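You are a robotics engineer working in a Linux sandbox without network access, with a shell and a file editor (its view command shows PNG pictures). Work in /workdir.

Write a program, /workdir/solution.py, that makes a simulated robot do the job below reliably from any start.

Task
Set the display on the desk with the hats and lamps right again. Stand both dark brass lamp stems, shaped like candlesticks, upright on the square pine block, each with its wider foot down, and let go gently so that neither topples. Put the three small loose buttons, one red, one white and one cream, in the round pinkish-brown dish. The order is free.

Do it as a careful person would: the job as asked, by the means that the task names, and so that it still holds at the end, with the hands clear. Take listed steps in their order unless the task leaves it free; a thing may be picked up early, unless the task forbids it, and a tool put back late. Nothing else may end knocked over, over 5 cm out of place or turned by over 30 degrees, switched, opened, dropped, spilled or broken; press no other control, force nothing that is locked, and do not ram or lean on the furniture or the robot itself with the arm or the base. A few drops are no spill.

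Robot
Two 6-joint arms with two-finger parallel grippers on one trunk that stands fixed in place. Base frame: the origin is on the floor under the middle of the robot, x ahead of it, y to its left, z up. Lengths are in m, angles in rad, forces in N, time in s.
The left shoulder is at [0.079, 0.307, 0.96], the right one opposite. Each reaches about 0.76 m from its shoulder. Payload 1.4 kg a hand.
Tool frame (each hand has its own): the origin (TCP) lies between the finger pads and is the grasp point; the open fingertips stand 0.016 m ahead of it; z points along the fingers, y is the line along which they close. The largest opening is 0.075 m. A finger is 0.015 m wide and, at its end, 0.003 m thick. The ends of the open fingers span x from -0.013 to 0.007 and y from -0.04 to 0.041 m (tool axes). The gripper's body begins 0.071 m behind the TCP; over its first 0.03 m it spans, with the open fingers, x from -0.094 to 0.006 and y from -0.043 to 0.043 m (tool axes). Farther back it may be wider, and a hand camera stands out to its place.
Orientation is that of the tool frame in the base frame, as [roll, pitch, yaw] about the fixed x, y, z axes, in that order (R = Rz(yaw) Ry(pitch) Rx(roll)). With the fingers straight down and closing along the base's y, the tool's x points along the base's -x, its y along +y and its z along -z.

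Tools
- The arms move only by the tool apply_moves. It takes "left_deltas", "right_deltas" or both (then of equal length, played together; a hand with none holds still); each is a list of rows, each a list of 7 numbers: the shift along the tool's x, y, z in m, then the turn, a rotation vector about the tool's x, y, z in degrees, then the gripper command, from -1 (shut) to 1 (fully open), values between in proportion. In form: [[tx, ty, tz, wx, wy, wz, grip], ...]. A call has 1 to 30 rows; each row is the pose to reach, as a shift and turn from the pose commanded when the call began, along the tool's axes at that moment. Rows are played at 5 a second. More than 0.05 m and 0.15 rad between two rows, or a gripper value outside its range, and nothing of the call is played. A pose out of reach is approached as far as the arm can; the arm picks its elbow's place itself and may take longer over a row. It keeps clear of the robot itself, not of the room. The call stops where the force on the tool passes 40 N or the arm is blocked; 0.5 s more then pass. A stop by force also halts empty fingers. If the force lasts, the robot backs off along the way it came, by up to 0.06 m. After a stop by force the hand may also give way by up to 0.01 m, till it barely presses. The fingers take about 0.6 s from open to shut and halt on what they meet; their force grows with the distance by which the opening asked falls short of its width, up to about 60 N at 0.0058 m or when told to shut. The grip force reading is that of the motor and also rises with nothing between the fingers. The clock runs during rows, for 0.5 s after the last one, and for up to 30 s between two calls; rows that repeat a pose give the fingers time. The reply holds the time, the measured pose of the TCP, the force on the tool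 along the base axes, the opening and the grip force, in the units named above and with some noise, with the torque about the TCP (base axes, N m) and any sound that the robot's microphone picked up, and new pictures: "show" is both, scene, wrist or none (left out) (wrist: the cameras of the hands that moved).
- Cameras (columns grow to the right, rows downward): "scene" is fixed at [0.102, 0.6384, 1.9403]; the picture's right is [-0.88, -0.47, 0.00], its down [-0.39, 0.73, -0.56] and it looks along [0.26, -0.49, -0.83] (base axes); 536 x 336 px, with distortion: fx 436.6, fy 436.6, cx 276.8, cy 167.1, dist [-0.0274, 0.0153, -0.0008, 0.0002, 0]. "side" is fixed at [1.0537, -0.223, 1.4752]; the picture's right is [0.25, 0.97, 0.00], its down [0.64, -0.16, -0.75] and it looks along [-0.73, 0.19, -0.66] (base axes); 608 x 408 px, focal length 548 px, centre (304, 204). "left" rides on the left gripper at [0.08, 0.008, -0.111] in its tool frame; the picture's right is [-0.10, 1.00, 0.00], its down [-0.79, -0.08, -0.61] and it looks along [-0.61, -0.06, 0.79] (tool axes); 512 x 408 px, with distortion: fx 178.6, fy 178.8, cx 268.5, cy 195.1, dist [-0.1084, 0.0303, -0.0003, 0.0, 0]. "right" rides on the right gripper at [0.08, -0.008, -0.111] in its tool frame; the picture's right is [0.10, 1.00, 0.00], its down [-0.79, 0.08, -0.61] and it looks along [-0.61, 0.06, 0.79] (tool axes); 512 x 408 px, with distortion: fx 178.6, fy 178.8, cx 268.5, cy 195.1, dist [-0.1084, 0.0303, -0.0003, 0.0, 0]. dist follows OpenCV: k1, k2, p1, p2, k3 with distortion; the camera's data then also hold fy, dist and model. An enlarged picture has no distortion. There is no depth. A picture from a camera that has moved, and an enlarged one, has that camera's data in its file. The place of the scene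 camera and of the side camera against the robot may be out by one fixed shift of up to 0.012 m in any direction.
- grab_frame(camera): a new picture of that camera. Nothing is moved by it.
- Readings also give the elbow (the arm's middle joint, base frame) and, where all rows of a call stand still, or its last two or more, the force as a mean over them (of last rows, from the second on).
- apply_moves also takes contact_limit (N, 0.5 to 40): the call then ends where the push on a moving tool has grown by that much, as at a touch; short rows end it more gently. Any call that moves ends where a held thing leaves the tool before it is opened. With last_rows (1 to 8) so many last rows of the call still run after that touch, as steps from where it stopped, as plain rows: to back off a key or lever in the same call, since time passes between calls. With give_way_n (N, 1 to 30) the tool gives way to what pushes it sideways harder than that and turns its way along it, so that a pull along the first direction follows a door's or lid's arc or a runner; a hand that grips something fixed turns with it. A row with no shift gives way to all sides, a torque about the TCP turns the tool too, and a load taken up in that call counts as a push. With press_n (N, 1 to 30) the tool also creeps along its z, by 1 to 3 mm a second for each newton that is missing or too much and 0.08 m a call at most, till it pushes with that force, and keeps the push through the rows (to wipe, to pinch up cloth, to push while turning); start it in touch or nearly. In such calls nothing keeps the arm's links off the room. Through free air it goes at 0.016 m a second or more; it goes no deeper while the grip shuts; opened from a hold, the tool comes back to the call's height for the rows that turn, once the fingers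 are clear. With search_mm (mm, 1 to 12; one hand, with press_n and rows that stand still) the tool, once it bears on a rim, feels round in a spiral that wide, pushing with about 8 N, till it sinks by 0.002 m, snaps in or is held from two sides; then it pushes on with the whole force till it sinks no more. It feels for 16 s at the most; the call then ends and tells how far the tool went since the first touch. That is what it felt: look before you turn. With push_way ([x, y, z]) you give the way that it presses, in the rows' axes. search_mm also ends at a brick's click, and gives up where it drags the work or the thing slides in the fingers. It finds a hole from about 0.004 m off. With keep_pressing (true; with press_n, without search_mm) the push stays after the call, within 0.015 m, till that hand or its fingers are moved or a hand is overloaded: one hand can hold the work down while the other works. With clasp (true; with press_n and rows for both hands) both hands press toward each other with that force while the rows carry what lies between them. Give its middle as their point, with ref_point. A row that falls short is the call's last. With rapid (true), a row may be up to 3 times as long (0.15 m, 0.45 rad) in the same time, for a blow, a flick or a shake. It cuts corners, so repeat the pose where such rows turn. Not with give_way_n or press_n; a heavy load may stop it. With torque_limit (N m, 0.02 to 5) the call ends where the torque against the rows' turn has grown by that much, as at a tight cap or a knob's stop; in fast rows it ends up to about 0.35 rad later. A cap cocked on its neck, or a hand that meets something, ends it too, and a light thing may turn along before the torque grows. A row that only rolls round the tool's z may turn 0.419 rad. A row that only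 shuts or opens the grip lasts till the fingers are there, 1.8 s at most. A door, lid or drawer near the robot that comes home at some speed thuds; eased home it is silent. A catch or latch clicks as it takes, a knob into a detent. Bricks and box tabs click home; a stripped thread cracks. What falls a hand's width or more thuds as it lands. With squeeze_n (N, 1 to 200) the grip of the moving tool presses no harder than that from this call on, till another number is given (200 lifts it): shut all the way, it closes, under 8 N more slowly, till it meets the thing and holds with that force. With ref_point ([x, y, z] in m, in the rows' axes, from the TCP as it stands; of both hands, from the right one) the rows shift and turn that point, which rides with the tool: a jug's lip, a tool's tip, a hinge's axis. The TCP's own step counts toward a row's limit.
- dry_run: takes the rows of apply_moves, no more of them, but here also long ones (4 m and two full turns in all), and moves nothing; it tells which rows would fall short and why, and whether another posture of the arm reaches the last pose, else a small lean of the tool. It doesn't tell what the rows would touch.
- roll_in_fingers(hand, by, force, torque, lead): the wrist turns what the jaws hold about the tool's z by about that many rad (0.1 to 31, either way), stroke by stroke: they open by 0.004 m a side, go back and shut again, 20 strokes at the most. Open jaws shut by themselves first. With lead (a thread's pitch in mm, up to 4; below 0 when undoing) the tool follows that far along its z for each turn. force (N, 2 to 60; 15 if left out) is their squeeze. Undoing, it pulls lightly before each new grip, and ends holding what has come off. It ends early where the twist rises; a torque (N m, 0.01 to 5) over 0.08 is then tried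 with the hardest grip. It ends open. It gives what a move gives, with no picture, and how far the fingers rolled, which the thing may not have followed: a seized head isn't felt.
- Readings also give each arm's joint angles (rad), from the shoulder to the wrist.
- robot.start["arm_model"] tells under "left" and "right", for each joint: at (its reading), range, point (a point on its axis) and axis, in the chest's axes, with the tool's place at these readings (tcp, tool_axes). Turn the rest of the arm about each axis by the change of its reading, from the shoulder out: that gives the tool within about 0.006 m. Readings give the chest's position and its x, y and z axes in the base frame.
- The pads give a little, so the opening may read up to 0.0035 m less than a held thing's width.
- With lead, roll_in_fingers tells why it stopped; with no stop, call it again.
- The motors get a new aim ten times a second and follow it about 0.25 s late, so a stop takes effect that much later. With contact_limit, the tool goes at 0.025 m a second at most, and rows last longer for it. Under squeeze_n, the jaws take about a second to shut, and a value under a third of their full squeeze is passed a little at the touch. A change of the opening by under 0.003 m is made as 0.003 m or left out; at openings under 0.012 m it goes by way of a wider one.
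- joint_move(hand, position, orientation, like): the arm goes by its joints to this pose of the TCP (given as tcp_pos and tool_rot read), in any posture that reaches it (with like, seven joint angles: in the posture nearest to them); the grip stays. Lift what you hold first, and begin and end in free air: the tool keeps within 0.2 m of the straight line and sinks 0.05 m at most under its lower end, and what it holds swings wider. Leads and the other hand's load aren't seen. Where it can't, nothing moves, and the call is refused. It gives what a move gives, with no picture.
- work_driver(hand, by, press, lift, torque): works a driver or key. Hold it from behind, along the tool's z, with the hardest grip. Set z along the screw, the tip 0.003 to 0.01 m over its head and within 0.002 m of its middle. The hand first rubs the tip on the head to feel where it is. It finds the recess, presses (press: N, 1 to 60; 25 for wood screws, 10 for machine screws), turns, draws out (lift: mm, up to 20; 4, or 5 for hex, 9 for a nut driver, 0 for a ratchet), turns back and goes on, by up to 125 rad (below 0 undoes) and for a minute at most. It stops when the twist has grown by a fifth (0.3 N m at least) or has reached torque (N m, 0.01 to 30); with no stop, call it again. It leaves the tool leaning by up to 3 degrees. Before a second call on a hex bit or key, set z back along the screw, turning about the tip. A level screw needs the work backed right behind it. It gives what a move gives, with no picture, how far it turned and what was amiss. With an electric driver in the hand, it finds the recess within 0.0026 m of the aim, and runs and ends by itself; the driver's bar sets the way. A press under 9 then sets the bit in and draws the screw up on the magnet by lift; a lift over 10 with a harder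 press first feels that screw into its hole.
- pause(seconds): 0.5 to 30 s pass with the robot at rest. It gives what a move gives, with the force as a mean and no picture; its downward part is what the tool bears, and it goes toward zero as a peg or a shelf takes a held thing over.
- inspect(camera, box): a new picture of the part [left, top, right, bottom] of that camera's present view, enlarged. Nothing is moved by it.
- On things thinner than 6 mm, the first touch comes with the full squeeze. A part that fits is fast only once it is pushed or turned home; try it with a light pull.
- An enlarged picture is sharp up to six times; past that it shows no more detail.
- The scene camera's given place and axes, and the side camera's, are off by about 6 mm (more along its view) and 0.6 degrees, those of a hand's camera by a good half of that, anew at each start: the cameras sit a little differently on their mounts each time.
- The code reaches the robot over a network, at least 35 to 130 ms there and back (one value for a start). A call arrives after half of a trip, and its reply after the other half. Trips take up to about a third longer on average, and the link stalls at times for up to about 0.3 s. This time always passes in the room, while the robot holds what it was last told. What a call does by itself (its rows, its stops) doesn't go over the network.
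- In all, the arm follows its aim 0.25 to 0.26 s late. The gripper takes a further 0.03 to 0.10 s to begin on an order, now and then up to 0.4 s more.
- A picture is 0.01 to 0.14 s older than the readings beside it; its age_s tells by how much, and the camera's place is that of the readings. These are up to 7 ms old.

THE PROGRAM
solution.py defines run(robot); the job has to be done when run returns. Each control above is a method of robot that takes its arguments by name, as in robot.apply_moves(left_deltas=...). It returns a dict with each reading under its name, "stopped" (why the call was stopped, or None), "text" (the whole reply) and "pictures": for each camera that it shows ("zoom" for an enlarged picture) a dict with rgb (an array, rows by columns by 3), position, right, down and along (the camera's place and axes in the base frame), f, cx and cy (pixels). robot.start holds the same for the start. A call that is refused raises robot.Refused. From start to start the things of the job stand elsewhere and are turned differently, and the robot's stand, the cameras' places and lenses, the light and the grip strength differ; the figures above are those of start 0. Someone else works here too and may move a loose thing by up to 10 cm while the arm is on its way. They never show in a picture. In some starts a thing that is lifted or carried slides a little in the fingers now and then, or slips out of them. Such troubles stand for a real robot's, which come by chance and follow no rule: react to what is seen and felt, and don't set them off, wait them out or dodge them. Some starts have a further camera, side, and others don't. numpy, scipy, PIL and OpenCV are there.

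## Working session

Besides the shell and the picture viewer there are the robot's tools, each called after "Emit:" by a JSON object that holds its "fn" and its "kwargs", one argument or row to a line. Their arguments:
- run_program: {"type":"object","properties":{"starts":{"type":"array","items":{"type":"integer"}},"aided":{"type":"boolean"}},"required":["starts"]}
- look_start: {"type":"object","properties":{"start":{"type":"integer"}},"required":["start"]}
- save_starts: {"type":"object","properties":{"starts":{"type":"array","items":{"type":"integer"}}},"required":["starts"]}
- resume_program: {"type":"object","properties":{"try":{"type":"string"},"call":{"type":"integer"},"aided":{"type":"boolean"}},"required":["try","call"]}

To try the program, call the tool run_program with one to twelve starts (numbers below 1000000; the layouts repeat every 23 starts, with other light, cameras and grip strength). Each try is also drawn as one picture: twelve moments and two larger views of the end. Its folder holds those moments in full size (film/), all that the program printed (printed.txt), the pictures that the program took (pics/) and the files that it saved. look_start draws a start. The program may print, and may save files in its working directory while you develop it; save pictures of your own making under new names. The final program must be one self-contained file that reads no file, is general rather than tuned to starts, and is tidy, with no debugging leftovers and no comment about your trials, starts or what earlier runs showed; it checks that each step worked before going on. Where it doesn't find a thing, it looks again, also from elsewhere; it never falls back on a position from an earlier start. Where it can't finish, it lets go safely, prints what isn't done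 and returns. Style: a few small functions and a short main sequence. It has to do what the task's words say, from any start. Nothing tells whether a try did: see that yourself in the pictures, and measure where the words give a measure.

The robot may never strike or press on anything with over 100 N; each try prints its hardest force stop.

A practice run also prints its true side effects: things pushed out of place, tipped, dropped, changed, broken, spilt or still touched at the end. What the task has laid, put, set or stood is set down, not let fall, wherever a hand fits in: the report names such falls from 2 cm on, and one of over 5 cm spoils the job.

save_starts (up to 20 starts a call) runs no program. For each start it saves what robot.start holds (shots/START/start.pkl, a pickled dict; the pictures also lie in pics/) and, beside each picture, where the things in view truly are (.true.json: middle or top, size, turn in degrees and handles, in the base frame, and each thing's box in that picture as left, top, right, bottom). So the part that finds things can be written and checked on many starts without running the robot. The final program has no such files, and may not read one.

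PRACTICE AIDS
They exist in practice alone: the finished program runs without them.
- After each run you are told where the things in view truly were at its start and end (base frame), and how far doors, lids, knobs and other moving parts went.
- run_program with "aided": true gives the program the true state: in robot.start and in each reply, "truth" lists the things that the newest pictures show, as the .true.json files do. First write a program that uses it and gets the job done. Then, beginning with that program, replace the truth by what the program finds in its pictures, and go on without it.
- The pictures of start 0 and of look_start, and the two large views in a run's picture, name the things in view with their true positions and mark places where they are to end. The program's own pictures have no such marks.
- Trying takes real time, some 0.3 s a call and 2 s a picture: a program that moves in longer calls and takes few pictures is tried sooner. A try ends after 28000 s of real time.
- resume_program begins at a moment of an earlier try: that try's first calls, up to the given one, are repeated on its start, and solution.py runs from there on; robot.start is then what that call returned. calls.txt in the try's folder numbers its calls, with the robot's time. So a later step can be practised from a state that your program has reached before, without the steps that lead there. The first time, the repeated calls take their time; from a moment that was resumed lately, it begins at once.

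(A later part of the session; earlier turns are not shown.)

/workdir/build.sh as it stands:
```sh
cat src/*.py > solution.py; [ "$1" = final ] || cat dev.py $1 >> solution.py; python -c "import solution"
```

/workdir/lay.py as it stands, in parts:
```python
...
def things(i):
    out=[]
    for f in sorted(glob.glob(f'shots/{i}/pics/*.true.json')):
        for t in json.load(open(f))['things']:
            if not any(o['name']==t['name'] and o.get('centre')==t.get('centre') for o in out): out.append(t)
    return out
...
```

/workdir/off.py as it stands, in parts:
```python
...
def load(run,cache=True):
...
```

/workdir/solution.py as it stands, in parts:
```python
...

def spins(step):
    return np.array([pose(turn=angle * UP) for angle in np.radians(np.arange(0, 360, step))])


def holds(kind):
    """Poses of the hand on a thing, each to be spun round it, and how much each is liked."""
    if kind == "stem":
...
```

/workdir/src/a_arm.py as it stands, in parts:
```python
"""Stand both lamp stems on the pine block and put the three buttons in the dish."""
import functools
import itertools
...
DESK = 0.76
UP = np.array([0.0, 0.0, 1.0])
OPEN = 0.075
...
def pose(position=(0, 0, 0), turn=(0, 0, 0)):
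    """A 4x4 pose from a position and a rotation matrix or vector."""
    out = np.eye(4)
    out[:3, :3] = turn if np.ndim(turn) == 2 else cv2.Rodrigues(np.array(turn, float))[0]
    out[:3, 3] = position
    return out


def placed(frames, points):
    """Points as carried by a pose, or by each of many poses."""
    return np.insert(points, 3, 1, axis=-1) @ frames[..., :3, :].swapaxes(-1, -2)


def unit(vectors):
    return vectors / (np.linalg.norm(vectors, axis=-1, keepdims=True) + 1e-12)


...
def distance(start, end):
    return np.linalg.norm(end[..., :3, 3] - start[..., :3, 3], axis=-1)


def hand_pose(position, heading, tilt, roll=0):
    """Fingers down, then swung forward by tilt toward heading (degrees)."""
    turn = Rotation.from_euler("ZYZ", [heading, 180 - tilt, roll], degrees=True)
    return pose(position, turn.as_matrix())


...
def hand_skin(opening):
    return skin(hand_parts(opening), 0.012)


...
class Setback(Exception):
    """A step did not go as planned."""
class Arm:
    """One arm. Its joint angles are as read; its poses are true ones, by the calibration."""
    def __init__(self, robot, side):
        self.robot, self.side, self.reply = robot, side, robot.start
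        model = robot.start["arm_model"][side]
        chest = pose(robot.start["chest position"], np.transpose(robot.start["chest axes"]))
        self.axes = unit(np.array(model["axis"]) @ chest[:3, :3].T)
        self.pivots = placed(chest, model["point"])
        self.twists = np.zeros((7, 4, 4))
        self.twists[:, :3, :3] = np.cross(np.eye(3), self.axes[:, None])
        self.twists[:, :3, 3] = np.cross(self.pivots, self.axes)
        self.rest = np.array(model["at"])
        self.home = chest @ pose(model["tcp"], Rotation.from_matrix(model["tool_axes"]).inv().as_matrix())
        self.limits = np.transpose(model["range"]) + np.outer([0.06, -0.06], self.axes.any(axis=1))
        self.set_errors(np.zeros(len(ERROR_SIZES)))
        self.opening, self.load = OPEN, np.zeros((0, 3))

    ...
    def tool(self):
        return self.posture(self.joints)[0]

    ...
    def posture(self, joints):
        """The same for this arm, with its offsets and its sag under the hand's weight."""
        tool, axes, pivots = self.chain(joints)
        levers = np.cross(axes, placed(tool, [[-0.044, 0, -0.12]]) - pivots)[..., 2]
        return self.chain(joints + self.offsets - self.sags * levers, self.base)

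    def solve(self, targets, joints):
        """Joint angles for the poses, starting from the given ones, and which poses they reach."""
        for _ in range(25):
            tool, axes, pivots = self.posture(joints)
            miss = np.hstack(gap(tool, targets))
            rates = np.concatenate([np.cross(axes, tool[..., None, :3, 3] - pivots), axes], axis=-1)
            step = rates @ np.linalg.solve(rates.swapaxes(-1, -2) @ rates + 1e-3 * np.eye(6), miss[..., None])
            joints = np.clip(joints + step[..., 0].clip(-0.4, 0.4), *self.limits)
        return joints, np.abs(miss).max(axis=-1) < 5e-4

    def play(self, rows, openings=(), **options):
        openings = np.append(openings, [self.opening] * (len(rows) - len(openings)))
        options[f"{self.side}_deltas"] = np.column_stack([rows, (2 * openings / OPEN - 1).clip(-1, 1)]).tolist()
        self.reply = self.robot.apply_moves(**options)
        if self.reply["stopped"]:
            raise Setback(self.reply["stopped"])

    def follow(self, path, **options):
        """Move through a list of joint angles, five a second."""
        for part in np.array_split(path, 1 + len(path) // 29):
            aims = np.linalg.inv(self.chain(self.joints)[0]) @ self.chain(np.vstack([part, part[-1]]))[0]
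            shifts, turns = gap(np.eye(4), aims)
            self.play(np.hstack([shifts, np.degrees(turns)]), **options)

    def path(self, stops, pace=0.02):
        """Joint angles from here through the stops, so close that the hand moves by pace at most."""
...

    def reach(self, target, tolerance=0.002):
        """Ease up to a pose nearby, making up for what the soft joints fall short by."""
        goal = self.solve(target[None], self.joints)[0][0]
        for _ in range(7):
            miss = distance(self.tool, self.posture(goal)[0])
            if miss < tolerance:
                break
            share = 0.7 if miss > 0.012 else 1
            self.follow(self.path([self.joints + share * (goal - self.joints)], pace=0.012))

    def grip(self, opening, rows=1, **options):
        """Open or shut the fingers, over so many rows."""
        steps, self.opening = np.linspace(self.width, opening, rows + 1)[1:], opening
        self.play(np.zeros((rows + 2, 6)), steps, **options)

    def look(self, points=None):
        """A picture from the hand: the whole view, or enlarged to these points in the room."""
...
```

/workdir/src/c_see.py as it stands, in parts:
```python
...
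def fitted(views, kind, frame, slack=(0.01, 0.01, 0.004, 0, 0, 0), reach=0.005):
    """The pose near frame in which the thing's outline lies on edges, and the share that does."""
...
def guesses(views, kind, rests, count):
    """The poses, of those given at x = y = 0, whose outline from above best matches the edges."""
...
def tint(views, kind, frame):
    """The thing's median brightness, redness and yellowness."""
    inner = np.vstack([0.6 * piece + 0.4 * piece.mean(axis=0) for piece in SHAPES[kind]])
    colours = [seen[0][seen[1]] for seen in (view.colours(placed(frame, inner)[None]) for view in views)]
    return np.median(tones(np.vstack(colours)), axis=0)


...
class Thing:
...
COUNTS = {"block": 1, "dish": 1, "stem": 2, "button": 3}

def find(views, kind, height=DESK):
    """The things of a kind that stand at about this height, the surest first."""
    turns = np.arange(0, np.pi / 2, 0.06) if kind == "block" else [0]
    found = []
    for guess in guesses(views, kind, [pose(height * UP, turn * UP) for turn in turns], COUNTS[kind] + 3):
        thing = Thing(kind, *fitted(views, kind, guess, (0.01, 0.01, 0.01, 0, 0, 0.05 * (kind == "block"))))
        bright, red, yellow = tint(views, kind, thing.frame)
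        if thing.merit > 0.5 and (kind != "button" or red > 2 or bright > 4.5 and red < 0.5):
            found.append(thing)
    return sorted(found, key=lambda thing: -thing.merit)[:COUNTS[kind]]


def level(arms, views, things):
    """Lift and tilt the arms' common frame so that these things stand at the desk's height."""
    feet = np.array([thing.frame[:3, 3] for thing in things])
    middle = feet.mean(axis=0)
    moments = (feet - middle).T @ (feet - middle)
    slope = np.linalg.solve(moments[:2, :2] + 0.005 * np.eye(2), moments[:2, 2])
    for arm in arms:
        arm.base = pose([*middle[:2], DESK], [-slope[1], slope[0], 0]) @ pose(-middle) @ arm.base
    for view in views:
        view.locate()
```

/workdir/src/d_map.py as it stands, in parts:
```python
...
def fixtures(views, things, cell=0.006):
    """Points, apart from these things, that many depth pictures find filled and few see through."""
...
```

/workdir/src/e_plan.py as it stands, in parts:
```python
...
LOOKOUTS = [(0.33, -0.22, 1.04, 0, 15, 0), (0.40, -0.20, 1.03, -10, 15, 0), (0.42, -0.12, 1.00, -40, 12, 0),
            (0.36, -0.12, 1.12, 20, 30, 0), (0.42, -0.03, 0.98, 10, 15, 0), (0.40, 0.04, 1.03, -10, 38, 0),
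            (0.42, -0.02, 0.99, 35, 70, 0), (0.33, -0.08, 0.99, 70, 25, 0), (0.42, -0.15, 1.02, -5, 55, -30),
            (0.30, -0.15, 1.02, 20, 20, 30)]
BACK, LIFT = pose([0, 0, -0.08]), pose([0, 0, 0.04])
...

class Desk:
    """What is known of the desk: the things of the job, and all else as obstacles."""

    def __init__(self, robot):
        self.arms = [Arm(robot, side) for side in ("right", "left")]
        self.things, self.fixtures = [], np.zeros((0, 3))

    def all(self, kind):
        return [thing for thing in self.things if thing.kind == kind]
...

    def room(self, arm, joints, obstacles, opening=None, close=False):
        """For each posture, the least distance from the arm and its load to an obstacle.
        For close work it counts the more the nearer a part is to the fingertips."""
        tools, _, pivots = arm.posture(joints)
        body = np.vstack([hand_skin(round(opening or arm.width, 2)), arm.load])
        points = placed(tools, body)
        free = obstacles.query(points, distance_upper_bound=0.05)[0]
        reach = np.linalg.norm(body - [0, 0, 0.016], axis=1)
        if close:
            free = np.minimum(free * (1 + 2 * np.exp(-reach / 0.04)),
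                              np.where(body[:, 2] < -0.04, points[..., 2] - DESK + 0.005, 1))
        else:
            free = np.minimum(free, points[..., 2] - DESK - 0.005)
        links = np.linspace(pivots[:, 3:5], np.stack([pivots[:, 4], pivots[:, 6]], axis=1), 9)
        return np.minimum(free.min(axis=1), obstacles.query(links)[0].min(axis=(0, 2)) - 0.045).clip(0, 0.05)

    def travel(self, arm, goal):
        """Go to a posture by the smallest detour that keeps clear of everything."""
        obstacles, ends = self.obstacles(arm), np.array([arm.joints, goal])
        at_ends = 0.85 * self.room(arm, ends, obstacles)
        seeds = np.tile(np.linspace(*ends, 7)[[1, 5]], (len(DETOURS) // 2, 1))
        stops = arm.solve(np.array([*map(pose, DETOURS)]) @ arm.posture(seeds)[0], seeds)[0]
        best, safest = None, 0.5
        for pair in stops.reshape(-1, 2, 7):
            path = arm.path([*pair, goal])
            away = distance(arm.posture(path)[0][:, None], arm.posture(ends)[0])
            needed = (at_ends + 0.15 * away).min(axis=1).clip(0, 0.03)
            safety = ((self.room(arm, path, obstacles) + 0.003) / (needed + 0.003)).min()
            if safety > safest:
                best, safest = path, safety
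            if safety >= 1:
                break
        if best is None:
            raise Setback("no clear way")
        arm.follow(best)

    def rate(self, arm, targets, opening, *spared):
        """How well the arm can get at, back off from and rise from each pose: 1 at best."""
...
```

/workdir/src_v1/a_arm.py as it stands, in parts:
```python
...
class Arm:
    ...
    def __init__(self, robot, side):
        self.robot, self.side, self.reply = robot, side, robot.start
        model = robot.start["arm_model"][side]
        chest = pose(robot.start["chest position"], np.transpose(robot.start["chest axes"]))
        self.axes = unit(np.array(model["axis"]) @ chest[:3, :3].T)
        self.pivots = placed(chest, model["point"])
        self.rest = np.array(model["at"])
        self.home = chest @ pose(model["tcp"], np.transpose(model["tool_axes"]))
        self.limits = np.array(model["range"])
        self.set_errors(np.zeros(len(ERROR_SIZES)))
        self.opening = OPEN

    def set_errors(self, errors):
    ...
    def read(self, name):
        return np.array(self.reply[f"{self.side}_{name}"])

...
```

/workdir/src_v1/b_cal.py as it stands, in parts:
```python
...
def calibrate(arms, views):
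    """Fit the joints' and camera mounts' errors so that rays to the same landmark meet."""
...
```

View /workdir/pics/m.png

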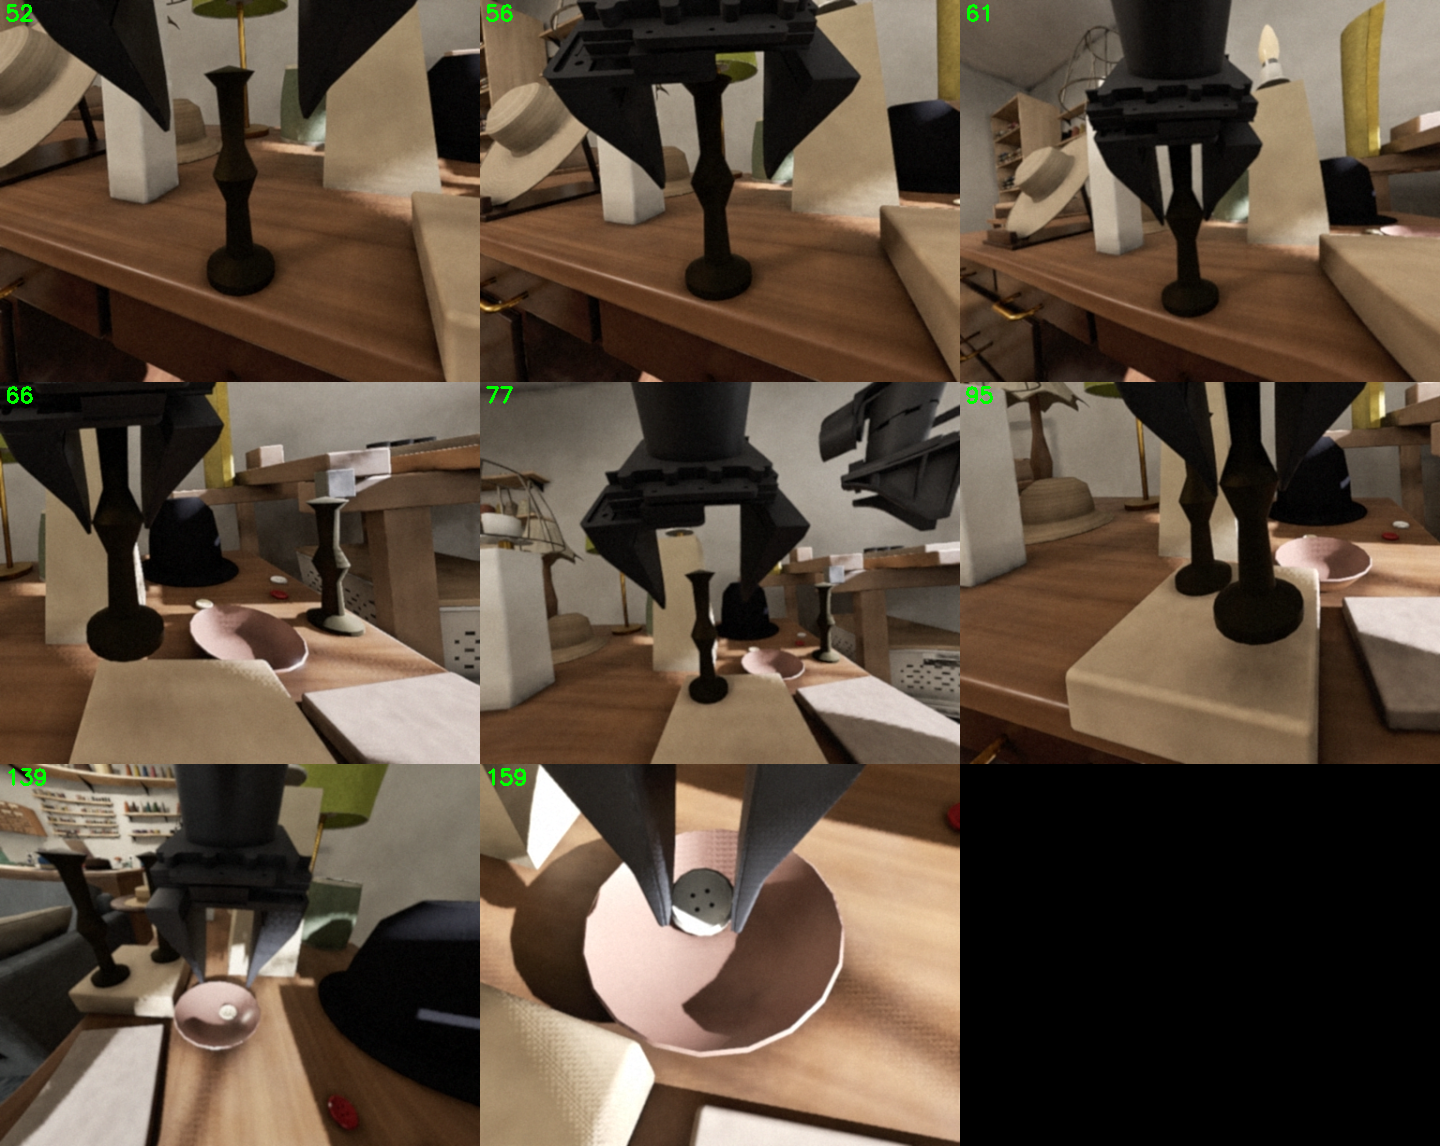

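```bash
cd /workdir; python - <<'E'
s=open('src/a_arm.py').read()
s=s.replace("self.opening, self.load = OPEN, np.zeros((0, 3))","self.opening = OPEN\n        self.load = None  # the thing in the fingers; its frame is then relative to the tool")
a=s.index('    def reach'); b=s.index('    def grip')
s=s[:a]+'''    def reach(self, target, tolerance=0.002):
        """Ease up to a pose nearby, making up for what the soft joints fall short by."""
        goal, misses = self.solve(target[None], self.joints)[0][0], [np.inf, np.inf]
        while tolerance < (miss := distance(self.tool, self.posture(goal)[0])) < 0.8 * misses[-2]:
            misses.append(miss)
            share = 0.7 if miss > 0.012 else 1
            self.follow(self.path([self.joints + share * (goal - self.joints)], pace=0.012))
        if miss > tolerance + 0.006:
            raise Setback(f"the {self.side} hand is held up")

'''+s[b:]
s=s.replace('''def hand_pose(''','''def spins(step):
    """Turns about the vertical, all the way round in steps of so many degrees."""
    return np.array([pose(turn=angle * UP) for angle in np.radians(np.arange(0, 360, step))])


def hand_pose(''')
open('src/a_arm.py','w').write(s)

s=open('src/c_see.py').read()
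a=s.index('def find('); b=s.index('def level(')
s=s[:a]+'''def has_its_colour(views, thing):
    bright, red, yellow = tint(views, thing.kind, thing.frame)
    return thing.kind != "button" or red > 2 or (bright > 4.5 and red < 0.5)


def find(views, kind, height=DESK, lying=False):
    """The things of a kind that rest at about this height, the surest first."""
    rests, sway = [np.eye(4)], (0, 0, 0)
    if kind == "block":
        rests, sway = spins(3)[:30], (0, 0, 0.05)
    if lying:
        rests, sway = spins(5) @ pose([-0.07, 0, 0.0215], [0, 1.607, 0]), (0.1, 0.1, 0.1)
    found = [Thing(kind, *fitted(views, kind, guess, (0.01, 0.01, 0.01, *sway)))
             for guess in guesses(views, kind, pose(height * UP) @ rests, COUNTS[kind] + 3)]
    return surest([thing for thing in found if thing.merit > 0.5 and has_its_colour(views, thing)])


def surest(things):
    """The things by falling merit, without those that lie where a surer one does."""
    kept = []
    for thing in sorted(things, key=lambda thing: -thing.merit):
        if all(np.linalg.norm((thing.points - other.points).mean(axis=0)) > 0.015 for other in kept):
            kept.append(thing)
    return kept


'''+s[b:]
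open('src/c_see.py','w').write(s)

s=open('src/e_plan.py').read()
a=s.index('class Desk'); b=s.index('    def room')
s=s[:a]+'''HOSTS = {"stem": "block", "button": "dish"}


class Desk:
    """What is known of the desk: the things of the job, and all else as obstacles."""

    def __init__(self, robot):
        self.arms = [Arm(robot, side) for side in ("right", "left")]
        self.things, self.fixtures, self.buttons_in = [], np.zeros((0, 3)), 0

    def all(self, kind):
        return [thing for thing in self.things if thing.kind == kind]

    def host(self, kind):
        for host in self.all(HOSTS[kind]):
            return host
        raise Setback(f"the {HOSTS[kind]} is not to be seen")

    def is_home(self, thing):
        for host in self.all(HOSTS[thing.kind]):
            local = np.linalg.inv(host.frame) @ thing.frame
            if thing.kind == "button":
                return np.linalg.norm(local[:2, 3]) < 0.035
            return (np.abs(local[:3, 3] - 0.035 * UP) < [0.042, 0.042, 0.01]).all() and local[2, 2] > 0.985
        return False

    def survey(self, lookouts):
        """Pictures of the desk from many sides; a hand that holds something stays where it is."""
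        views = []
        for arm in self.arms:
            if not arm.load:
                self.travel(arm, arm.rest)
            views.append(arm.look())
        for arm, mirror in zip(self.arms, (1, -1)):
            for number, (x, y, z, heading, tilt, roll) in enumerate([] if arm.load else lookouts):
                lookout = hand_pose([x, mirror * y, z], mirror * heading, tilt, mirror * roll)
                joints = arm.solve(np.array([lookout, LIFT @ lookout]), arm.rest)[0]
                for clear in joints[self.room(arm, joints, self.obstacles(arm)) > 0.035][:1]:
                    self.travel(arm, clear)
                    views.append(arm.look())
                    if number % 3 == 1:
                        views.append(arm.look(placed(arm.tool, [[0.13, -0.13, 0.2], [-0.16, 0.13, 0.2]])))
            if not arm.load:
                self.travel(arm, arm.rest)
        return views

    def explore(self):
        """Calibrate the arms, find the things and map what stands round them."""
        views = self.survey(LOOKOUTS)
        calibrate(self.arms, views)
        for kinds in (["block"], ["block", "stem", "button"]):
            level(self.arms, views, [thing for kind in kinds for thing in find(views, kind)[:COUNTS[kind]]])
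        self.take_stock(views)
        self.fixtures = fixtures(views, self.things)

    def take_stock(self, views):
        """Note where the things are now. One that is hidden is taken to be where it was last seen."""
        for kind, count in COUNTS.items():
            count -= sum(arm.load.kind == kind for arm in self.arms if arm.load)
            count -= self.buttons_in * (kind == "button")
            found = []
            for lying, rise in itertools.product([False] + [True] * (kind == "stem"), (0, 0.035, 0.015)):
                if len(found) < count:
                    found = surest(found + [thing for thing in find(views, kind, DESK + rise, lying)
                                            if kind != "button" or not self.is_home(thing)])
            hidden = [Thing(kind, old.frame) for old in self.all(kind)
                      if all(distance(old.frame, new.frame) > 0.02 for new in found)]
            self.things = [thing for thing in self.things if thing.kind != kind] + (found + hidden)[:count]

    def obstacles(self, arm, *spared):
        other, = (other for other in self.arms if other is not arm)
        around = other.links(other.joints).reshape(-1, 1, 3) + 0.06 * np.vstack([np.eye(3), -np.eye(3)])
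        return KDTree(np.vstack([self.fixtures, placed(other.tool, other.body()), *around,
                                 *(thing.points for thing in self.things if thing not in spared)]))

'''+s[b:]
s=s.replace('''        tools, _, pivots = arm.posture(joints)
        body = np.vstack([hand_skin(round(opening or arm.width, 2)), arm.load])
        points = placed(tools, body)
''','''        body = arm.body(opening)
        points = placed(arm.posture(joints)[0], body)
''').replace('''        links = np.linspace(pivots[:, 3:5], np.stack([pivots[:, 4], pivots[:, 6]], axis=1), 9)
        return np.minimum(free.min(axis=1), obstacles.query(links)[0].min(axis=(0, 2)) - 0.045).clip(0, 0.05)''','''        forearm = obstacles.query(arm.links(joints))[0].min(axis=(0, 2)) - 0.045
        return np.minimum(free.min(axis=1), forearm).clip(0, 0.05)''')
s=s.replace('''        obstacles, ends = self.obstacles(arm), np.array([arm.joints, goal])
''','''        if np.abs(goal - arm.joints).max() < 0.05:
            return
        obstacles, ends = self.obstacles(arm), np.array([arm.joints, goal])
''')
open('src/e_plan.py','w').write(s)
s=open('src/a_arm.py').read()
s=s.replace('''    def solve(self''','''    def links(self, joints):
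        """Points along the middle of the forearm and the wrist."""
        pivots = self.posture(joints)[2]
        return np.linspace(pivots[..., [3, 4], :], pivots[..., [4, 6], :], 9)

    def body(self, opening=None):
        """Points on the hand and its load, in the tool frame."""
        hand = hand_skin(round(opening or self.width, 3))
        return np.vstack([hand, self.load.points]) if self.load else hand

    def solve(self''')
open('src/a_arm.py','w').write(s)
E
cat > src/f_job.py <<'E'


# ---------------------------------------------------------------- the job

OPENINGS = {"stem": 0.068, "button": 0.038}
WIDTHS = {"stem": (0.014, 0.042), "button": (0.016, 0.025)}


def holds(thing):
    """Poses of the hand on a thing, each to be spun round its axis, and how much each is liked."""
    if thing.kind == "button":
        return [(pose(turn=[lean, 0, 0]) @ hand_pose([0, 0, 0], 0, tilt) @ pose([0.001 - tilt / 7000, 0, -0.016]),
                 1 - (tilt / 90) ** 2) for tilt in range(-40, 50, 10) for lean in (0, -0.08, 0.08)]
    if thing.frame[2, 2] > 0.9:
        return [(hand_pose([0, 0, 0.14], 0, tilt) @ pose([0.045, 0, 0.04]), 1 - abs(tilt - 50) / 150)
                for tilt in (20, 35, 50, 60, 70)]
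    return [(hand_pose([0, 0, 0.071], 0, tilt) @ pose([0, 0, -0.003]), 1) for tilt in (75, -60, -75, -90)]


def spots(desk, kind):
    """Poses in which a thing of this kind may be let go, and how much each is liked."""
    host = desk.host(kind).frame
    if kind == "stem":
        frames = np.vstack(host @ spins(90)[:, None] @ pose([0.027, 0.027, 0.035]) @ spins(10))
        return frames, 1 + 2 * (frames[:, 0, 3] - frames[:, 0, 3].max())
    tips = [pose([0, 0, 0.008 * abs(tip)], [0, tip, 0]) for tip in (-0.7, -0.35, 0, 0.35)]
    frames = np.vstack(host @ spins(120)[desk.buttons_in] @ pose([0.013, 0, 0.01]) @ spins(10)[:, None] @ tips)
    return frames, frames[:, 2, 2] ** 0.5


def comfort(arm, targets):
    """Near 1 where the fingers close level and across the arm's own direction."""
    ahead = unit((targets[:, :3, 3] - arm.pivots[0]) * [1, 1, 0])
    return 0.9 + 0.1 * np.cross(ahead, targets[:, :3, 1])[:, 2] - 1.5 * np.abs(targets[:, 2, 1])


def best_put(desk, arm, load):
    """The rating of the best hand pose in which to let go of a load, and that pose."""
    frames, liking = spots(desk, load.kind)
    targets = frames @ np.linalg.inv(load.frame)
    rating = desk.rate(arm, targets, OPENINGS[load.kind], desk.host(load.kind)) * liking * comfort(arm, targets)
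    return rating.max(), targets[rating.argmax()]


def best_take(desk, thing):
    """The arm and hand pose that are best for taking a thing and for putting it in its place."""
    options = []
    for arm, (hold, liking) in itertools.product(desk.arms, holds(thing)):
        targets = thing.frame @ spins(5) @ hold
        rating = desk.rate(arm, targets, OPENINGS[thing.kind], thing) * liking * comfort(arm, targets)
        if thing.kind == "stem" and rating.any():
            rating *= best_put(desk, arm, Thing("stem", np.linalg.inv(hold)))[0]
        options.append((rating.max(), arm, targets[rating.argmax()]))
    rating, arm, target = max(options, key=lambda option: option[0])
    if rating < 0.05:
        raise Setback(f"there is no room to take the {thing.kind}")
    return arm, target


def sight(arm, thing):
    """Look at a thing closely and note where it is; returns how that differs from before."""
    frame, merit = fitted([arm.look(thing.points)], thing.kind, thing.frame, (0.004, 0.004, 0, 0, 0, 0))
    if merit < 0.5:
        raise Setback(f"the {thing.kind} is not where it was")
    shift, thing.frame = frame @ np.linalg.inv(thing.frame), frame
    return shift


def sight_load(arm):
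    """Look at the held stem and note how it sits in the fingers; returns it as it is in the room."""
    stem = Thing("stem", arm.tool @ arm.load.frame)
    view, slack = arm.look(stem.points), (0.004, 0.004, 0.004, 0.05, 0.05, 0.05)
    frame, merit = max((fitted([view], "stem", pose(-slide * UP) @ stem.frame, slack) for slide in (0, 0.012, 0.024)),
                       key=lambda fit: fit[1])
    if merit > 0.45:
        stem.frame, arm.load.frame = frame, np.linalg.inv(arm.tool) @ frame
    return stem


def feel_load(arm):
    least, most = WIDTHS[arm.load.kind]
    if not least < arm.width < most:
        raise Setback(f"the {arm.load.kind} is not in the fingers")


def touch_down(arm, rows=6):
    arm.play(np.zeros((rows, 6)), press_n=2, push_way=(-arm.tool[2, :3]).tolist())


def take(desk, thing):
    """Pick a thing up; returns the arm that holds it."""
    desk.host(thing.kind)
    arm, target = best_take(desk, thing)
    for other in desk.arms:
        if other is not arm:
            desk.travel(other, other.rest)
    arm.grip(OPENINGS[thing.kind])
    desk.travel(arm, arm.solve((target @ BACK)[None], arm.rest)[0][0])
    target = sight(arm, thing) @ target
    arm.reach(target @ pose([0, 0, -0.025]), 0.003)
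    target = sight(arm, thing) @ target
    if thing.kind == "button":
        arm.reach(pose(0.005 * UP) @ target)
        touch_down(arm)
    else:
        arm.reach(target)
    arm.grip(0, squeeze_n=40)
    arm.load = Thing(thing.kind, np.linalg.inv(target) @ thing.frame)
    feel_load(arm)
    desk.things.remove(thing)
    arm.reach(LIFT @ target, 0.008)
    feel_load(arm)
    return arm


def put(desk, arm):
    """Carry what the arm holds to its place, set it down and back off."""
    kind = arm.load.kind
    rating, target = best_put(desk, arm, arm.load)
    if rating < 0.05:
        raise Setback(f"there is no room to put the {kind} down")
    desk.travel(arm, arm.solve((LIFT @ target)[None], arm.rest)[0][0])
    spot = sight(arm, desk.host(kind)) @ target @ arm.load.frame
    if kind == "stem":
        sight_load(arm)
        arm.reach(pose(0.006 * UP) @ spot @ np.linalg.inv(arm.load.frame), 0.003)
        touch_down(arm)
        thing = sight_load(arm)
    else:
        arm.reach(spot @ np.linalg.inv(arm.load.frame))
        thing = Thing(kind, arm.tool @ arm.load.frame)
    sight(arm, desk.host(kind))
    feel_load(arm)
    if not desk.is_home(thing):
        raise Setback(f"the {kind} did not come down in its place")
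    release(desk, arm)
    if kind == "stem":
        thing.frame, thing.merit = pose([*thing.frame[:2, 3], spot[2, 3]]), 1
        desk.things.append(thing)
        sight(arm, thing)
    else:
        desk.buttons_in += 1
        arm.look(desk.host(kind).points)


def release(desk, arm):
    """Open the fingers slowly and draw them back."""
    arm.grip(OPENINGS[arm.load.kind], rows=6)
    arm.load = None
    arm.reach(arm.tool @ BACK, 0.012)


def recover(desk):
    """After a setback, open a hand that has lost its load and bring the hands into free air."""
    for arm in desk.arms:
        with contextlib.suppress(Setback):
            if arm.load and not WIDTHS[arm.load.kind][0] < arm.width < WIDTHS[arm.load.kind][1]:
                arm.look()
                release(desk, arm)
            elif desk.room(arm, arm.joints[None], desk.obstacles(arm)) < 0.015:
                arm.reach(LIFT @ arm.tool if arm.load else arm.tool @ BACK, 0.012)


def strays(desk):
    """The things that are seen out of place: stems first, and those nearest their place first."""
    return [thing for kind in HOSTS for host in desk.all(HOSTS[kind])
            for thing in sorted(desk.all(kind), key=lambda thing: distance(thing.frame, host.frame))
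            if thing.merit and not desk.is_home(thing)]


def undone(desk):
    stems = sum(bool(stem.merit and desk.is_home(stem)) for stem in desk.all("stem"))
    return [f"only {done} of {count} {what}" for done, count, what in
            ((stems, 2, "stems stand on the block"), (desk.buttons_in, 3, "buttons are in the dish")) if done < count]


def run(robot):
    desk = Desk(robot)
    desk.explore()
    for attempt in range(6):
        try:
            for arm in desk.arms:
                if arm.load:
                    put(desk, arm)
            for thing in strays(desk):
                put(desk, take(desk, thing))
        except Setback as setback:
            print(f"Looking again: {setback}")
            recover(desk)
        desk.take_stock(desk.survey(LOOKOUTS[attempt % 2::2]))
        if not undone(desk):
            return
    print("Not done:", "; ".join(undone(desk)))
E
sed -i 's/^import functools/import contextlib\nimport functools/' src/a_arm.py; sh build.sh
```

```text
(no output)
```

Emit:
{"fn": "run_program", "kwargs": {
  "starts": [0,11,14,15],
  "aided": true
}}

```text
start 0: the program ran to its end; ended at 376 s after 212 calls; force stops 0; side effects: none; picture: runs/008_start0/film.png
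truly, at the start (base frame, m): tarnished brass stem middle [0.59, 0.148, 0.832], turned -65.0 degrees; pine lamp plinth middle [0.491, 0.032, 0.777], turned -135.0 degrees; tarnished brass stem middle [0.466, -0.209, 0.832], turned -137.0 degrees; red button middle [0.53, -0.218, 0.762], turned -161.0 degrees; pin dish middle [0.525, -0.097, 0.772], turned -135.0 degrees; white button middle [0.598, -0.197, 0.762], turned -165.0 degrees; cream button middle [0.564, -0.331, 0.762], turned -92.0 degrees; needle book middle [0.403, -0.092, 0.767], turned -125.0 degrees; sketch pad middle [0.382, -0.608, 0.959], turned -127.0 degrees; candle bulb middle [0.689, -0.038, 1.107], turned -135.0 degrees; black felt cloche middle [0.714, -0.262, 0.835], turned -135.0 degrees
truly, at the end (base frame, m): tarnished brass stem middle [0.54, 0.024, 0.867], turned -79.0 degrees; pine lamp plinth middle [0.491, 0.032, 0.777], turned -135.0 degrees; tarnished brass stem middle [0.464, 0.025, 0.867], turned -101.0 degrees; red button middle [0.536, -0.113, 0.766], turned -114.0 degrees; pin dish middle [0.518, -0.112, 0.772], turned -136.0 degrees; white button middle [0.511, -0.101, 0.766], turned -86.0 degrees; cream button middle [0.504, -0.123, 0.766], turned 78.0 degrees; needle book middle [0.403, -0.092, 0.767], turned -125.0 degrees; sketch pad middle [0.382, -0.608, 0.959], turned -127.0 degrees; candle bulb middle [0.689, -0.038, 1.107], turned -135.0 degrees; black felt cloche middle [0.714, -0.262, 0.835], turned -135.0 degrees
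truly, parts that move: desk drawer three slides from 0 (shut) to 287 (open) mm: 0 at the start, 0 to 0 on the way, 0 at the end

start 11: the program ran to its end; ended at 170 s after 87 calls; force stops 0; side effects: none; picture: runs/008_start11/film.png
truly, at the start (base frame, m): tarnished brass stem middle [0.67, -0.013, 0.832], turned -47.0 degrees; pine lamp plinth middle [0.456, -0.074, 0.777], turned -135.0 degrees; tarnished brass stem middle [0.426, -0.325, 0.832], turned 145.0 degrees; red button middle [0.564, -0.276, 0.762], turned 49.0 degrees; pin dish middle [0.49, -0.203, 0.772], turned -135.0 degrees; white button middle [0.523, -0.425, 0.762], turned 103.0 degrees; cream button middle [0.541, -0.317, 0.762], turned -63.0 degrees; needle book middle [0.368, -0.198, 0.767], turned -125.0 degrees; candle bulb middle [0.653, -0.144, 1.107], turned -135.0 degrees; tapered stone lamp middle [0.653, -0.144, 0.912], turned -135.0 degrees; black felt cloche middle [0.679, -0.368, 0.835], turned -135.0 degrees; sketch pad middle [0.346, -0.714, 0.959], turned -127.0 degrees
truly, at the end (base frame, m): tarnished brass stem middle [0.5, -0.079, 0.867], turned -51.0 degrees; pine lamp plinth middle [0.456, -0.074, 0.777], turned -135.0 degrees; tarnished brass stem middle [0.426, -0.325, 0.832], turned 145.0 degrees; red button middle [0.564, -0.276, 0.762], turned 49.0 degrees; pin dish middle [0.49, -0.203, 0.772], turned -135.0 degrees; white button middle [0.523, -0.425, 0.762], turned 103.0 degrees; cream button middle [0.541, -0.317, 0.762], turned -63.0 degrees; needle book middle [0.368, -0.198, 0.767], turned -125.0 degrees; black felt cloche middle [0.679, -0.368, 0.835], turned -135.0 degrees; tapered stone lamp middle [0.653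, -0.144, 0.912], turned -135.0 degrees; candle bulb middle [0.653, -0.144, 1.107], turned -135.0 degrees; desk drawer three middle [0.657, -0.068, 0.67], slid to 0.0 (shut 0.0, open 0.287); sketch pad middle [0.346, -0.714, 0.959], turned -127.0 degrees
truly, parts that move: desk drawer three slides from 0 (shut) to 287 (open) mm: 0 at the start, 0 to 0 on the way, 0 at the end
Looking again: the left hand is held up
w(best)
    ~~~~~~~~~~^^^^^^
  File "solution.py", line 174, in follow
    self.play(np.hstack([shifts, np.degrees(turns)]), **options)
    ~~~~~~~~~^^^^^^^^^^^^^^^^^^^^^^^^^^^^^^^^^^^^^^^^^^^^^^^^^^^
  File "solution.py", line 165, in play
    self.reply = self.robot.apply_moves(**options)
                 ~~~~~~~~~~~~~~~~~~~~~~^^^^^^^^^^^
  File "solution.py", line 845, in call
    rep = getattr(s.r, name)(**k); _calls.append((name, k, rep))
    return self._answer()
           ~~~~~~~~~~~~^^
Refused: row 1 steps farther than a row can; nothing moved

start 14: the program ran to its end; ended at 264 s after 165 calls; force stops 0; side effects: dull stem1 is still touched; picture: runs/008_start14/film.png
truly, at the start (base frame, m): tarnished brass stem middle [0.654, 0.172, 0.832], turned 6.0 degrees; pine lamp plinth middle [0.527, 0.138, 0.777], turned -135.0 degrees; tarnished brass stem middle [0.513, -0.124, 0.832], turned 59.0 degrees; red button middle [0.61, -0.11, 0.762], turned -114.0 degrees; pin dish middle [0.561, 0.009, 0.772], turned -135.0 degrees; white button middle [0.557, -0.151, 0.762], turned 40.0 degrees; cream button middle [0.6, -0.229, 0.762], turned -100.0 degrees; needle book middle [0.438, 0.014, 0.767], turned -125.0 degrees; sketch pad middle [0.417, -0.502, 0.959], turned -127.0 degrees
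truly, at the end (base frame, m): tarnished brass stem middle [0.575, 0.132, 0.915], turned 31.0 degrees; pine lamp plinth middle [0.527, 0.138, 0.777], turned -135.0 degrees; tarnished brass stem middle [0.513, -0.124, 0.832], turned 59.0 degrees; red button middle [0.61, -0.11, 0.762], turned -114.0 degrees; pin dish middle [0.561, 0.009, 0.772], turned -135.0 degrees; white button middle [0.557, -0.151, 0.762], turned 40.0 degrees; cream button middle [0.6, -0.229, 0.762], turned -100.0 degrees; tapered stone lamp middle [0.724, 0.068, 0.912], turned -135.0 degrees; needle book middle [0.438, 0.014, 0.767], turned -125.0 degrees; candle bulb middle [0.724, 0.068, 1.107], turned -135.0 degrees; desk drawer three middle [0.727, 0.144, 0.67], slid to 0.0 (shut 0.0, open 0.287); square white lamp middle [0.811, 0.344, 0.905], turned -135.0 degrees; bare shade frame middle [0.811, 0.344, 1.061], turned -135.0 degrees; black felt cloche middle [0.75, -0.156, 0.835], turned -135.0 degrees; sheer sage shade middle [0.936, 0.017, 0.835], turned -135.0 degrees; sketch pad middle [0.417, -0.502, 0.959], turned -127.0 degrees
truly, parts that move: desk drawer three slides from 0 (shut) to 287 (open) mm: 0 at the start, 0 to 0 on the way, 0 at the end
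Looking again: the block is not where it was
Looking again: the block is not where it was
Looking again: the block is not where it was
Looking again: the block is not where it was
Looking again: the block is not where it was
Looking again: the block is not where it was
Not done: only 0 of 2 stems stand on the block; only 0 of 3 buttons are in the dish

start 15: the program ran to its end; ended at 531 s after 282 calls; force stops 0; side effects: none; picture: runs/008_start15/film.png
truly, at the start (base frame, m): tarnished brass stem middle [0.554, 0.006, 0.832], turned -171.0 degrees; pine lamp plinth middle [0.456, -0.074, 0.777], turned -135.0 degrees; tarnished brass stem middle [0.55, -0.283, 0.832], turned -34.0 degrees; red button middle [0.514, -0.425, 0.762], turned -171.0 degrees; pin dish middle [0.49, -0.203, 0.772], turned -135.0 degrees; white button middle [0.529, -0.337, 0.762], turned -61.0 degrees; cream button middle [0.468, -0.304, 0.762], turned -164.0 degrees; needle book middle [0.368, -0.198, 0.767], turned -125.0 degrees; candle bulb middle [0.653, -0.144, 1.107], turned -135.0 degrees; tapered stone lamp middle [0.653, -0.144, 0.912], turned -135.0 degrees; black felt cloche middle [0.679, -0.368, 0.835], turned -135.0 degrees
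truly, at the end (base frame, m): tarnished brass stem middle [0.501, -0.078, 0.867], turned 175.0 degrees; pine lamp plinth middle [0.456, -0.074, 0.777], turned -135.0 degrees; tarnished brass stem middle [0.422, -0.071, 0.867], turned 20.0 degrees; red button middle [0.464, -0.226, 0.766], turned -50.0 degrees; pin dish middle [0.474, -0.213, 0.772], turned -142.0 degrees; white button middle [0.491, -0.216, 0.766], turned -41.0 degrees; cream button middle [0.466, -0.201, 0.766], turned -169.0 degrees; needle book middle [0.368, -0.198, 0.767], turned -125.0 degrees; candle bulb middle [0.653, -0.144, 1.107], turned -135.0 degrees; tapered stone lamp middle [0.653, -0.144, 0.912], turned -135.0 degrees; black felt cloche middle [0.679, -0.368, 0.835], turned -135.0 degrees
truly, parts that move: desk drawer three slides from 0 (shut) to 287 (open) mm: 0 at the start, 0 to 0 on the way, 0 at the end
Looking again: there is no room to take the stem
Looking again: the button is not where it was
```

```bash
cd /workdir; tail -qn1 runs/008_*/log.txt; echo; tail -22 runs/008_start11/log.txt | cut -c1-150; echo; grep -A1 -B3 -m1 "fitted block" runs/008_start14/log.txt; grep -h -e take_stock -e best_take -e calib runs/008_start15/log.txt | sed 's/up1.00 //g'; cat > dishtrack.py <<'E'
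import sys,pickle,numpy as np
for run in sys.argv[1:]:
    start,calls,snaps=pickle.load(open(run+'/log.pkl','rb')); last={}
    for n,(name,k,rep) in enumerate(calls,1):
        for t in rep.get('truth') or []:
            if any(w in t['name'] for w in('stem','button')): continue
            c=np.array(t['centre']); l=last.setdefault(t['name'],c)
            if np.linalg.norm(c-l)>.0025: print(run,n,t['name'],(c-l)*1000); last[t['name']]=c
E
python dishtrack.py runs/008_start0 runs/008_start15
```

```text
real 799.1206409931183
real 421.52020025253296
real 679.3295953273773
real 1094.4334726333618

72      true brass stem [501. -80. 868.] tilt 1
   fitted stem shift [ 2.2 -2.3  3. ] turn [-0.6 -1.1 -0.2] m0.78 (0s)
   fitted stem shift [ 0.1 -0.6  2.2] turn [1.2 2.  0.1] m0.53 (0s)
   fitted stem shift [ 1.5 -0.6  0.9] turn [ 1.3  1.5 -0. ] m0.37 (0s)
73      true brass stem [501. -80. 868.] tilt 1
   fitted block shift [1.2 2.5 0. ] turn [0. 0. 0.] m0.63 (0s)
74 136s release/grip l 8 [499.6 -71.2 881.1] h-38 t50.5 l-0.5 w68.0 g0 [-1  0  1] 
75 137s release/reach l 6 [470.7 -47.8 913.3] h-38 t50.7 l-0.6 w68.0 g0 [ 4 -3  0] 
76 138s release/reach l 3 [457.4 -38.2 928.7] h-38 t51.0 l-0.5 w68.0 g0 [ 3 -4  0] 
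   reach miss [ 5.9 -5.7 -3.2] [-0.3 -0.4 -0. ] (5s)
77      true brass stem [500. -79. 867.] tilt 0
   fitted stem shift [-3.7  2.2  0. ] turn [0. 0. 0.] m0.71 (0s)
   best_take stem left [ 429.5 -337.5  845.3] h-75 t70.0 l0.0 rate 0.83 (3s)
78 142s take/grip l 3 [457.4 -38.2 928.7] h-38 t51.0 l-0.5 w68.0 g0 [ 3 -4  0] 
79 154s take/travel l 25 [ 411.3 -261.6  880.5] h-74 t70.1 l-0.3 w68.0 g0 [-4  6  1] 
80      true brass stem [ 426. -325.  832.] tilt 0
   fitted stem shift [-0.1  2.   0. ] turn [0. 0. 0.] m0.56 (0s)
81 156s take/reach l 5 [ 419.7 -299.   864.8] h-75 t70.5 l0.0 w68.0 g0 [-4  8  1] 
82 157s take/reach l 3 [ 422.5 -306.4  860.1] h-75 t70.5 l0.1 w68.0 g0 [-6  9  2] 
83 157s take/reach l 2 [ 422.5 -306.4  860.1] h-75 t70.5 l0.1 w68.0 g0 [-3  8  1] 
84 158s take/reach l 2 [ 422.5 -306.4  860.1] h-75 t70.5 l0.1 w68.0 g0 [-5  6  1] 
real 421.52020025253296

   reach miss [-2.4  1.  -5. ] [0.2 0.9 0. ] (8s)
65 128s put/travel l 10 [548.3 150.4 916. ] h-14 t50.3 l0.2 w34.9 g33 [ 7 -1 -2] 
66      true brass stem [561. 140. 912.] tilt 1
   fitted block shift [ 1.2 -1.9  0. ] turn [0. 0. 0.] m0.66 (0s)
67      true brass stem [561. 140. 912.] tilt 1
   calibrate (np.float64(0.683916543453261), 6035) (16s)
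   take_stock block [447.1 -73.6 761. ] m0.66; dish [ 485.1 -202.3  757.9] m0.63; stem [545.9   6.9 758.7] m0.74; stem [ 540.  -280.4  763. ] m0.55; button [ 521.8 -335.3  760.1] m0.77; button [ 460.7 -305.3  759.9] m0.76; button [ 506.  -423.7  758.8] m0.69 (12s)
   best_take stem left [547.4   6.  838.5] h-30 t50.0 l0.0 rate 0.99 (5s)
   take_stock block [446.5 -74.3 761.1] m0.61; dish [ 484.9 -202.8  757.7] m0.61; stem [493.4 -79.1 794.9] m0.67; stem [ 542.9 -282.1  759.3] m0.54; button [ 521.3 -335.4  759.5] m0.76; button [ 461.1 -306.4  758.7] m0.72; button [ 506.8 -424.4  757.9] m0.68 (5s)
   best_take stem right [ 531.5 -274.1  840.7] h-35 t35.0 l0.0 rate 0.65 (3s)
   best_take button right [ 455.9 -305.9  774.2] h-5 t30.0 l0.0 rate 0.98 (8s)
   take_stock block [446.4 -72.9 760.7] m0.62; dish [ 484.2 -201.2  758.3] m0.57; stem [493.6 -78.3 794.2] m0.66; stem [413.7 -71.7 795.4] m0.64; button [ 481.7 -359.4  759.9] m0.76; button [ 504.9 -423.3  760.6] m0.68; button [ 521.1 -335.7  760.5] m0.66 (5s)
   best_take button right [ 514.4 -336.8  775.8] h20 t40.1 l-4.6 rate 0.60 (5s)
   best_take button right [ 480.8 -358.9  775.9] h-35 t0.0 l0.0 rate 0.83 (5s)
   best_take button right [ 505.  -419.6  777. ] h110 t-30.1 l4.6 rate 0.75 (5s)
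   take_stock block [446.4 -74.5 761.3] m0.59; dish [ 468.3 -213.1  757.9] m0.58; stem [493.1 -79.1 795. ] m0.63; stem [414.  -73.  796.2] m0.62 (3s)
runs/008_start0 175 pin dish [-2. -1.  3.]
runs/008_start0 179 pin dish [ 0. -3.  1.]
runs/008_start0 180 pin dish [ -5. -11.  -4.]
runs/008_start15 245 pin dish [ 0. -1.  3.]
runs/008_start15 249 pin dish [-3. -4.  3.]
runs/008_start15 250 pin dish [-13.  -5.  -6.]
```

```bash
cd /workdir; python - <<'E'
import pickle
s,c,_=pickle.load(open('runs/008_start11/log.pkl','rb'))
for n in (82,83,85,86,87):
    r=c[n-1][2]; print(n,c[n-1][0],list(c[n-1][1])[:1],[l for l in r['text'].split('\n') if not l.startswith(('left_','right_','chest','clock'))],r['left_tcp_pos'],r['right_tcp_pos'],r['left_joint angles'])
E
grep "fitted block" runs/008_start14/log.txt | cut -c16-70 | head -5; sed -n '/^172 /,/^181 /p' runs/008_start0/log.txt;  sed -n '/^241 /,/^250 /p' runs/008_start15/log.txt; grep -B1 "fitted block" runs/008_start14/log.txt | grep true | cut -c1-4 | head -3
```

```text
82 apply_moves ['left_deltas'] ['left hand out of reach, approached as far as the arm can: row 2 (row 2: the arm would meet the other arm; short by 0.004 m and 0.0 rad)', "left joints allow a turn about the tool's z of: [0.0, -2.094]"] [0.4091, -0.3227, 0.8984] [0.2768, -0.2803, 0.9986] [0.981, 1.126, 0.0, 1.0, -0.318, 1.211, -0.058]
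83 apply_moves ['left_deltas'] ['left hand out of reach, approached as far as the arm can: row 1 (row 1: the arm would meet the other arm; short by 0.009 m and 0.017 rad)', "left joints allow a turn about the tool's z of: [0.0, -2.094]"] [0.4091, -0.3227, 0.8986] [0.2768, -0.2803, 0.9986] [0.981, 1.126, 0.0, 1.0, -0.318, 1.211, -0.058]
 shift [ 1.2 -1.9  0. ] turn [0. 0. 0.] m0.66 (0s)
 shift [0. 0. 0.] turn [0. 0. 0.] m0.00 (0s)
 shift [0. 0. 0.] turn [0. 0. 0.] m0.00 (0s)
 shift [0. 0. 0.] turn [0. 0. 0.] m0.00 (0s)
 shift [0. 0. 0.] turn [0. 0. 0.] m0.00 (0s)
172      true eam button [ 521. -100.  821.] tilt 1
   fitted dish shift [-5.1 -4.8  0. ] turn [0. 0. 0.] m0.93 (0s)
173 318s put/reach r 4 [ 522.2 -102.4  802. ] h-80 t-30.0 l0.6 w19.1 g35 [0 0 0] 
174 320s put/reach r 3 [ 518.8 -103.5  789.7] h-80 t-30.3 l-0.4 w19.1 g35 [1 1 2] 
175 321s put/reach r 2 [ 517.2 -103.5  787.5] h-80 t-31.1 l0.2 w19.1 g35 [5 1 1] 
176 322s put/reach r 2 [ 517.5 -103.5  787.5] h-80 t-31.1 l0.6 w19.1 g35 [4 1 3] 
177 322s put/reach r 2 [ 517.3 -103.8  787. ] h-80 t-30.9 l0.4 w19.1 g35 [0 1 4] 
   reach miss [0.6 1.7 2. ] [ 1.  -0.2 -0.1] (11s)
178      true eam button [ 514. -102.  775.] tilt 2
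   fitted dish shift [ 0.  -1.2  0. ] turn [0. 0. 0.] m0.88 (0s)
179 325s release/grip r 8 [ 518.2 -104.1  787.4] h-80 t-30.7 l0.5 w37.6 g0 [0 1 3] 
180 327s release/reach r 6 [ 516.2 -134.3  811.9] h-80 t-28.6 l-2.7 w37.8 g0 [ 1  0 -2] 
181 328s release/reach r 4 [ 521.5 -143.2  843. ] h-80 t-29.4 l-0.5 w37.8 g0 [ 0  2 -1] 
241      true red button [ 479. -217.  810.] tilt 2
   fitted dish shift [-2.9  0.6  0. ] turn [0. 0. 0.] m0.87 (0s)
242 470s put/reach r 4 [ 476.1 -220.9  798.9] h-111 t-30.3 l4.7 w19.2 g34 [-3  0  2] 
243 471s put/reach r 2 [ 476.1 -219.4  790.5] h-110 t-30.5 l4.6 w19.2 g35 [ 0 -1  1] 
244 472s put/reach r 2 [ 476.8 -218.4  789.5] h-110 t-30.5 l5.0 w19.2 g35 [0 0 4] 
245 474s put/reach r 2 [ 475.5 -217.6  787.3] h-110 t-30.8 l5.1 w19.2 g35 [ 0 -1  4] 
246 475s put/reach r 2 [ 475.7 -217.8  786.9] h-110 t-30.9 l5.2 w19.2 g35 [-3  1  5] 
247 476s put/reach r 2 [ 475.5 -217.7  786.8] h-110 t-30.9 l5.1 w19.2 g35 [0 0 2] 
   reach miss [2.2 1.3 2.1] [ 0.5 -0.8  0.2] (17s)
248      true red button [ 484. -212.  774.] tilt 3
   fitted dish shift [ 0.3 -1.7  0. ] turn [0. 0. 0.] m0.81 (0s)
249 478s release/grip r 8 [ 475.5 -219.8  785.6] h-110 t-30.3 l5.2 w37.8 g0 [0 1 3] 
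250 480s release/reach r 6 [ 453.4 -243.7  818.6] h-110 t-28.4 l2.1 w37.8 g0 [ 2  0 -2] 
66  
73  
92  Traceback (most recent call last):
  File "<stdin>", line 4, in <module>
KeyError: 'left_tcp_pos'
```

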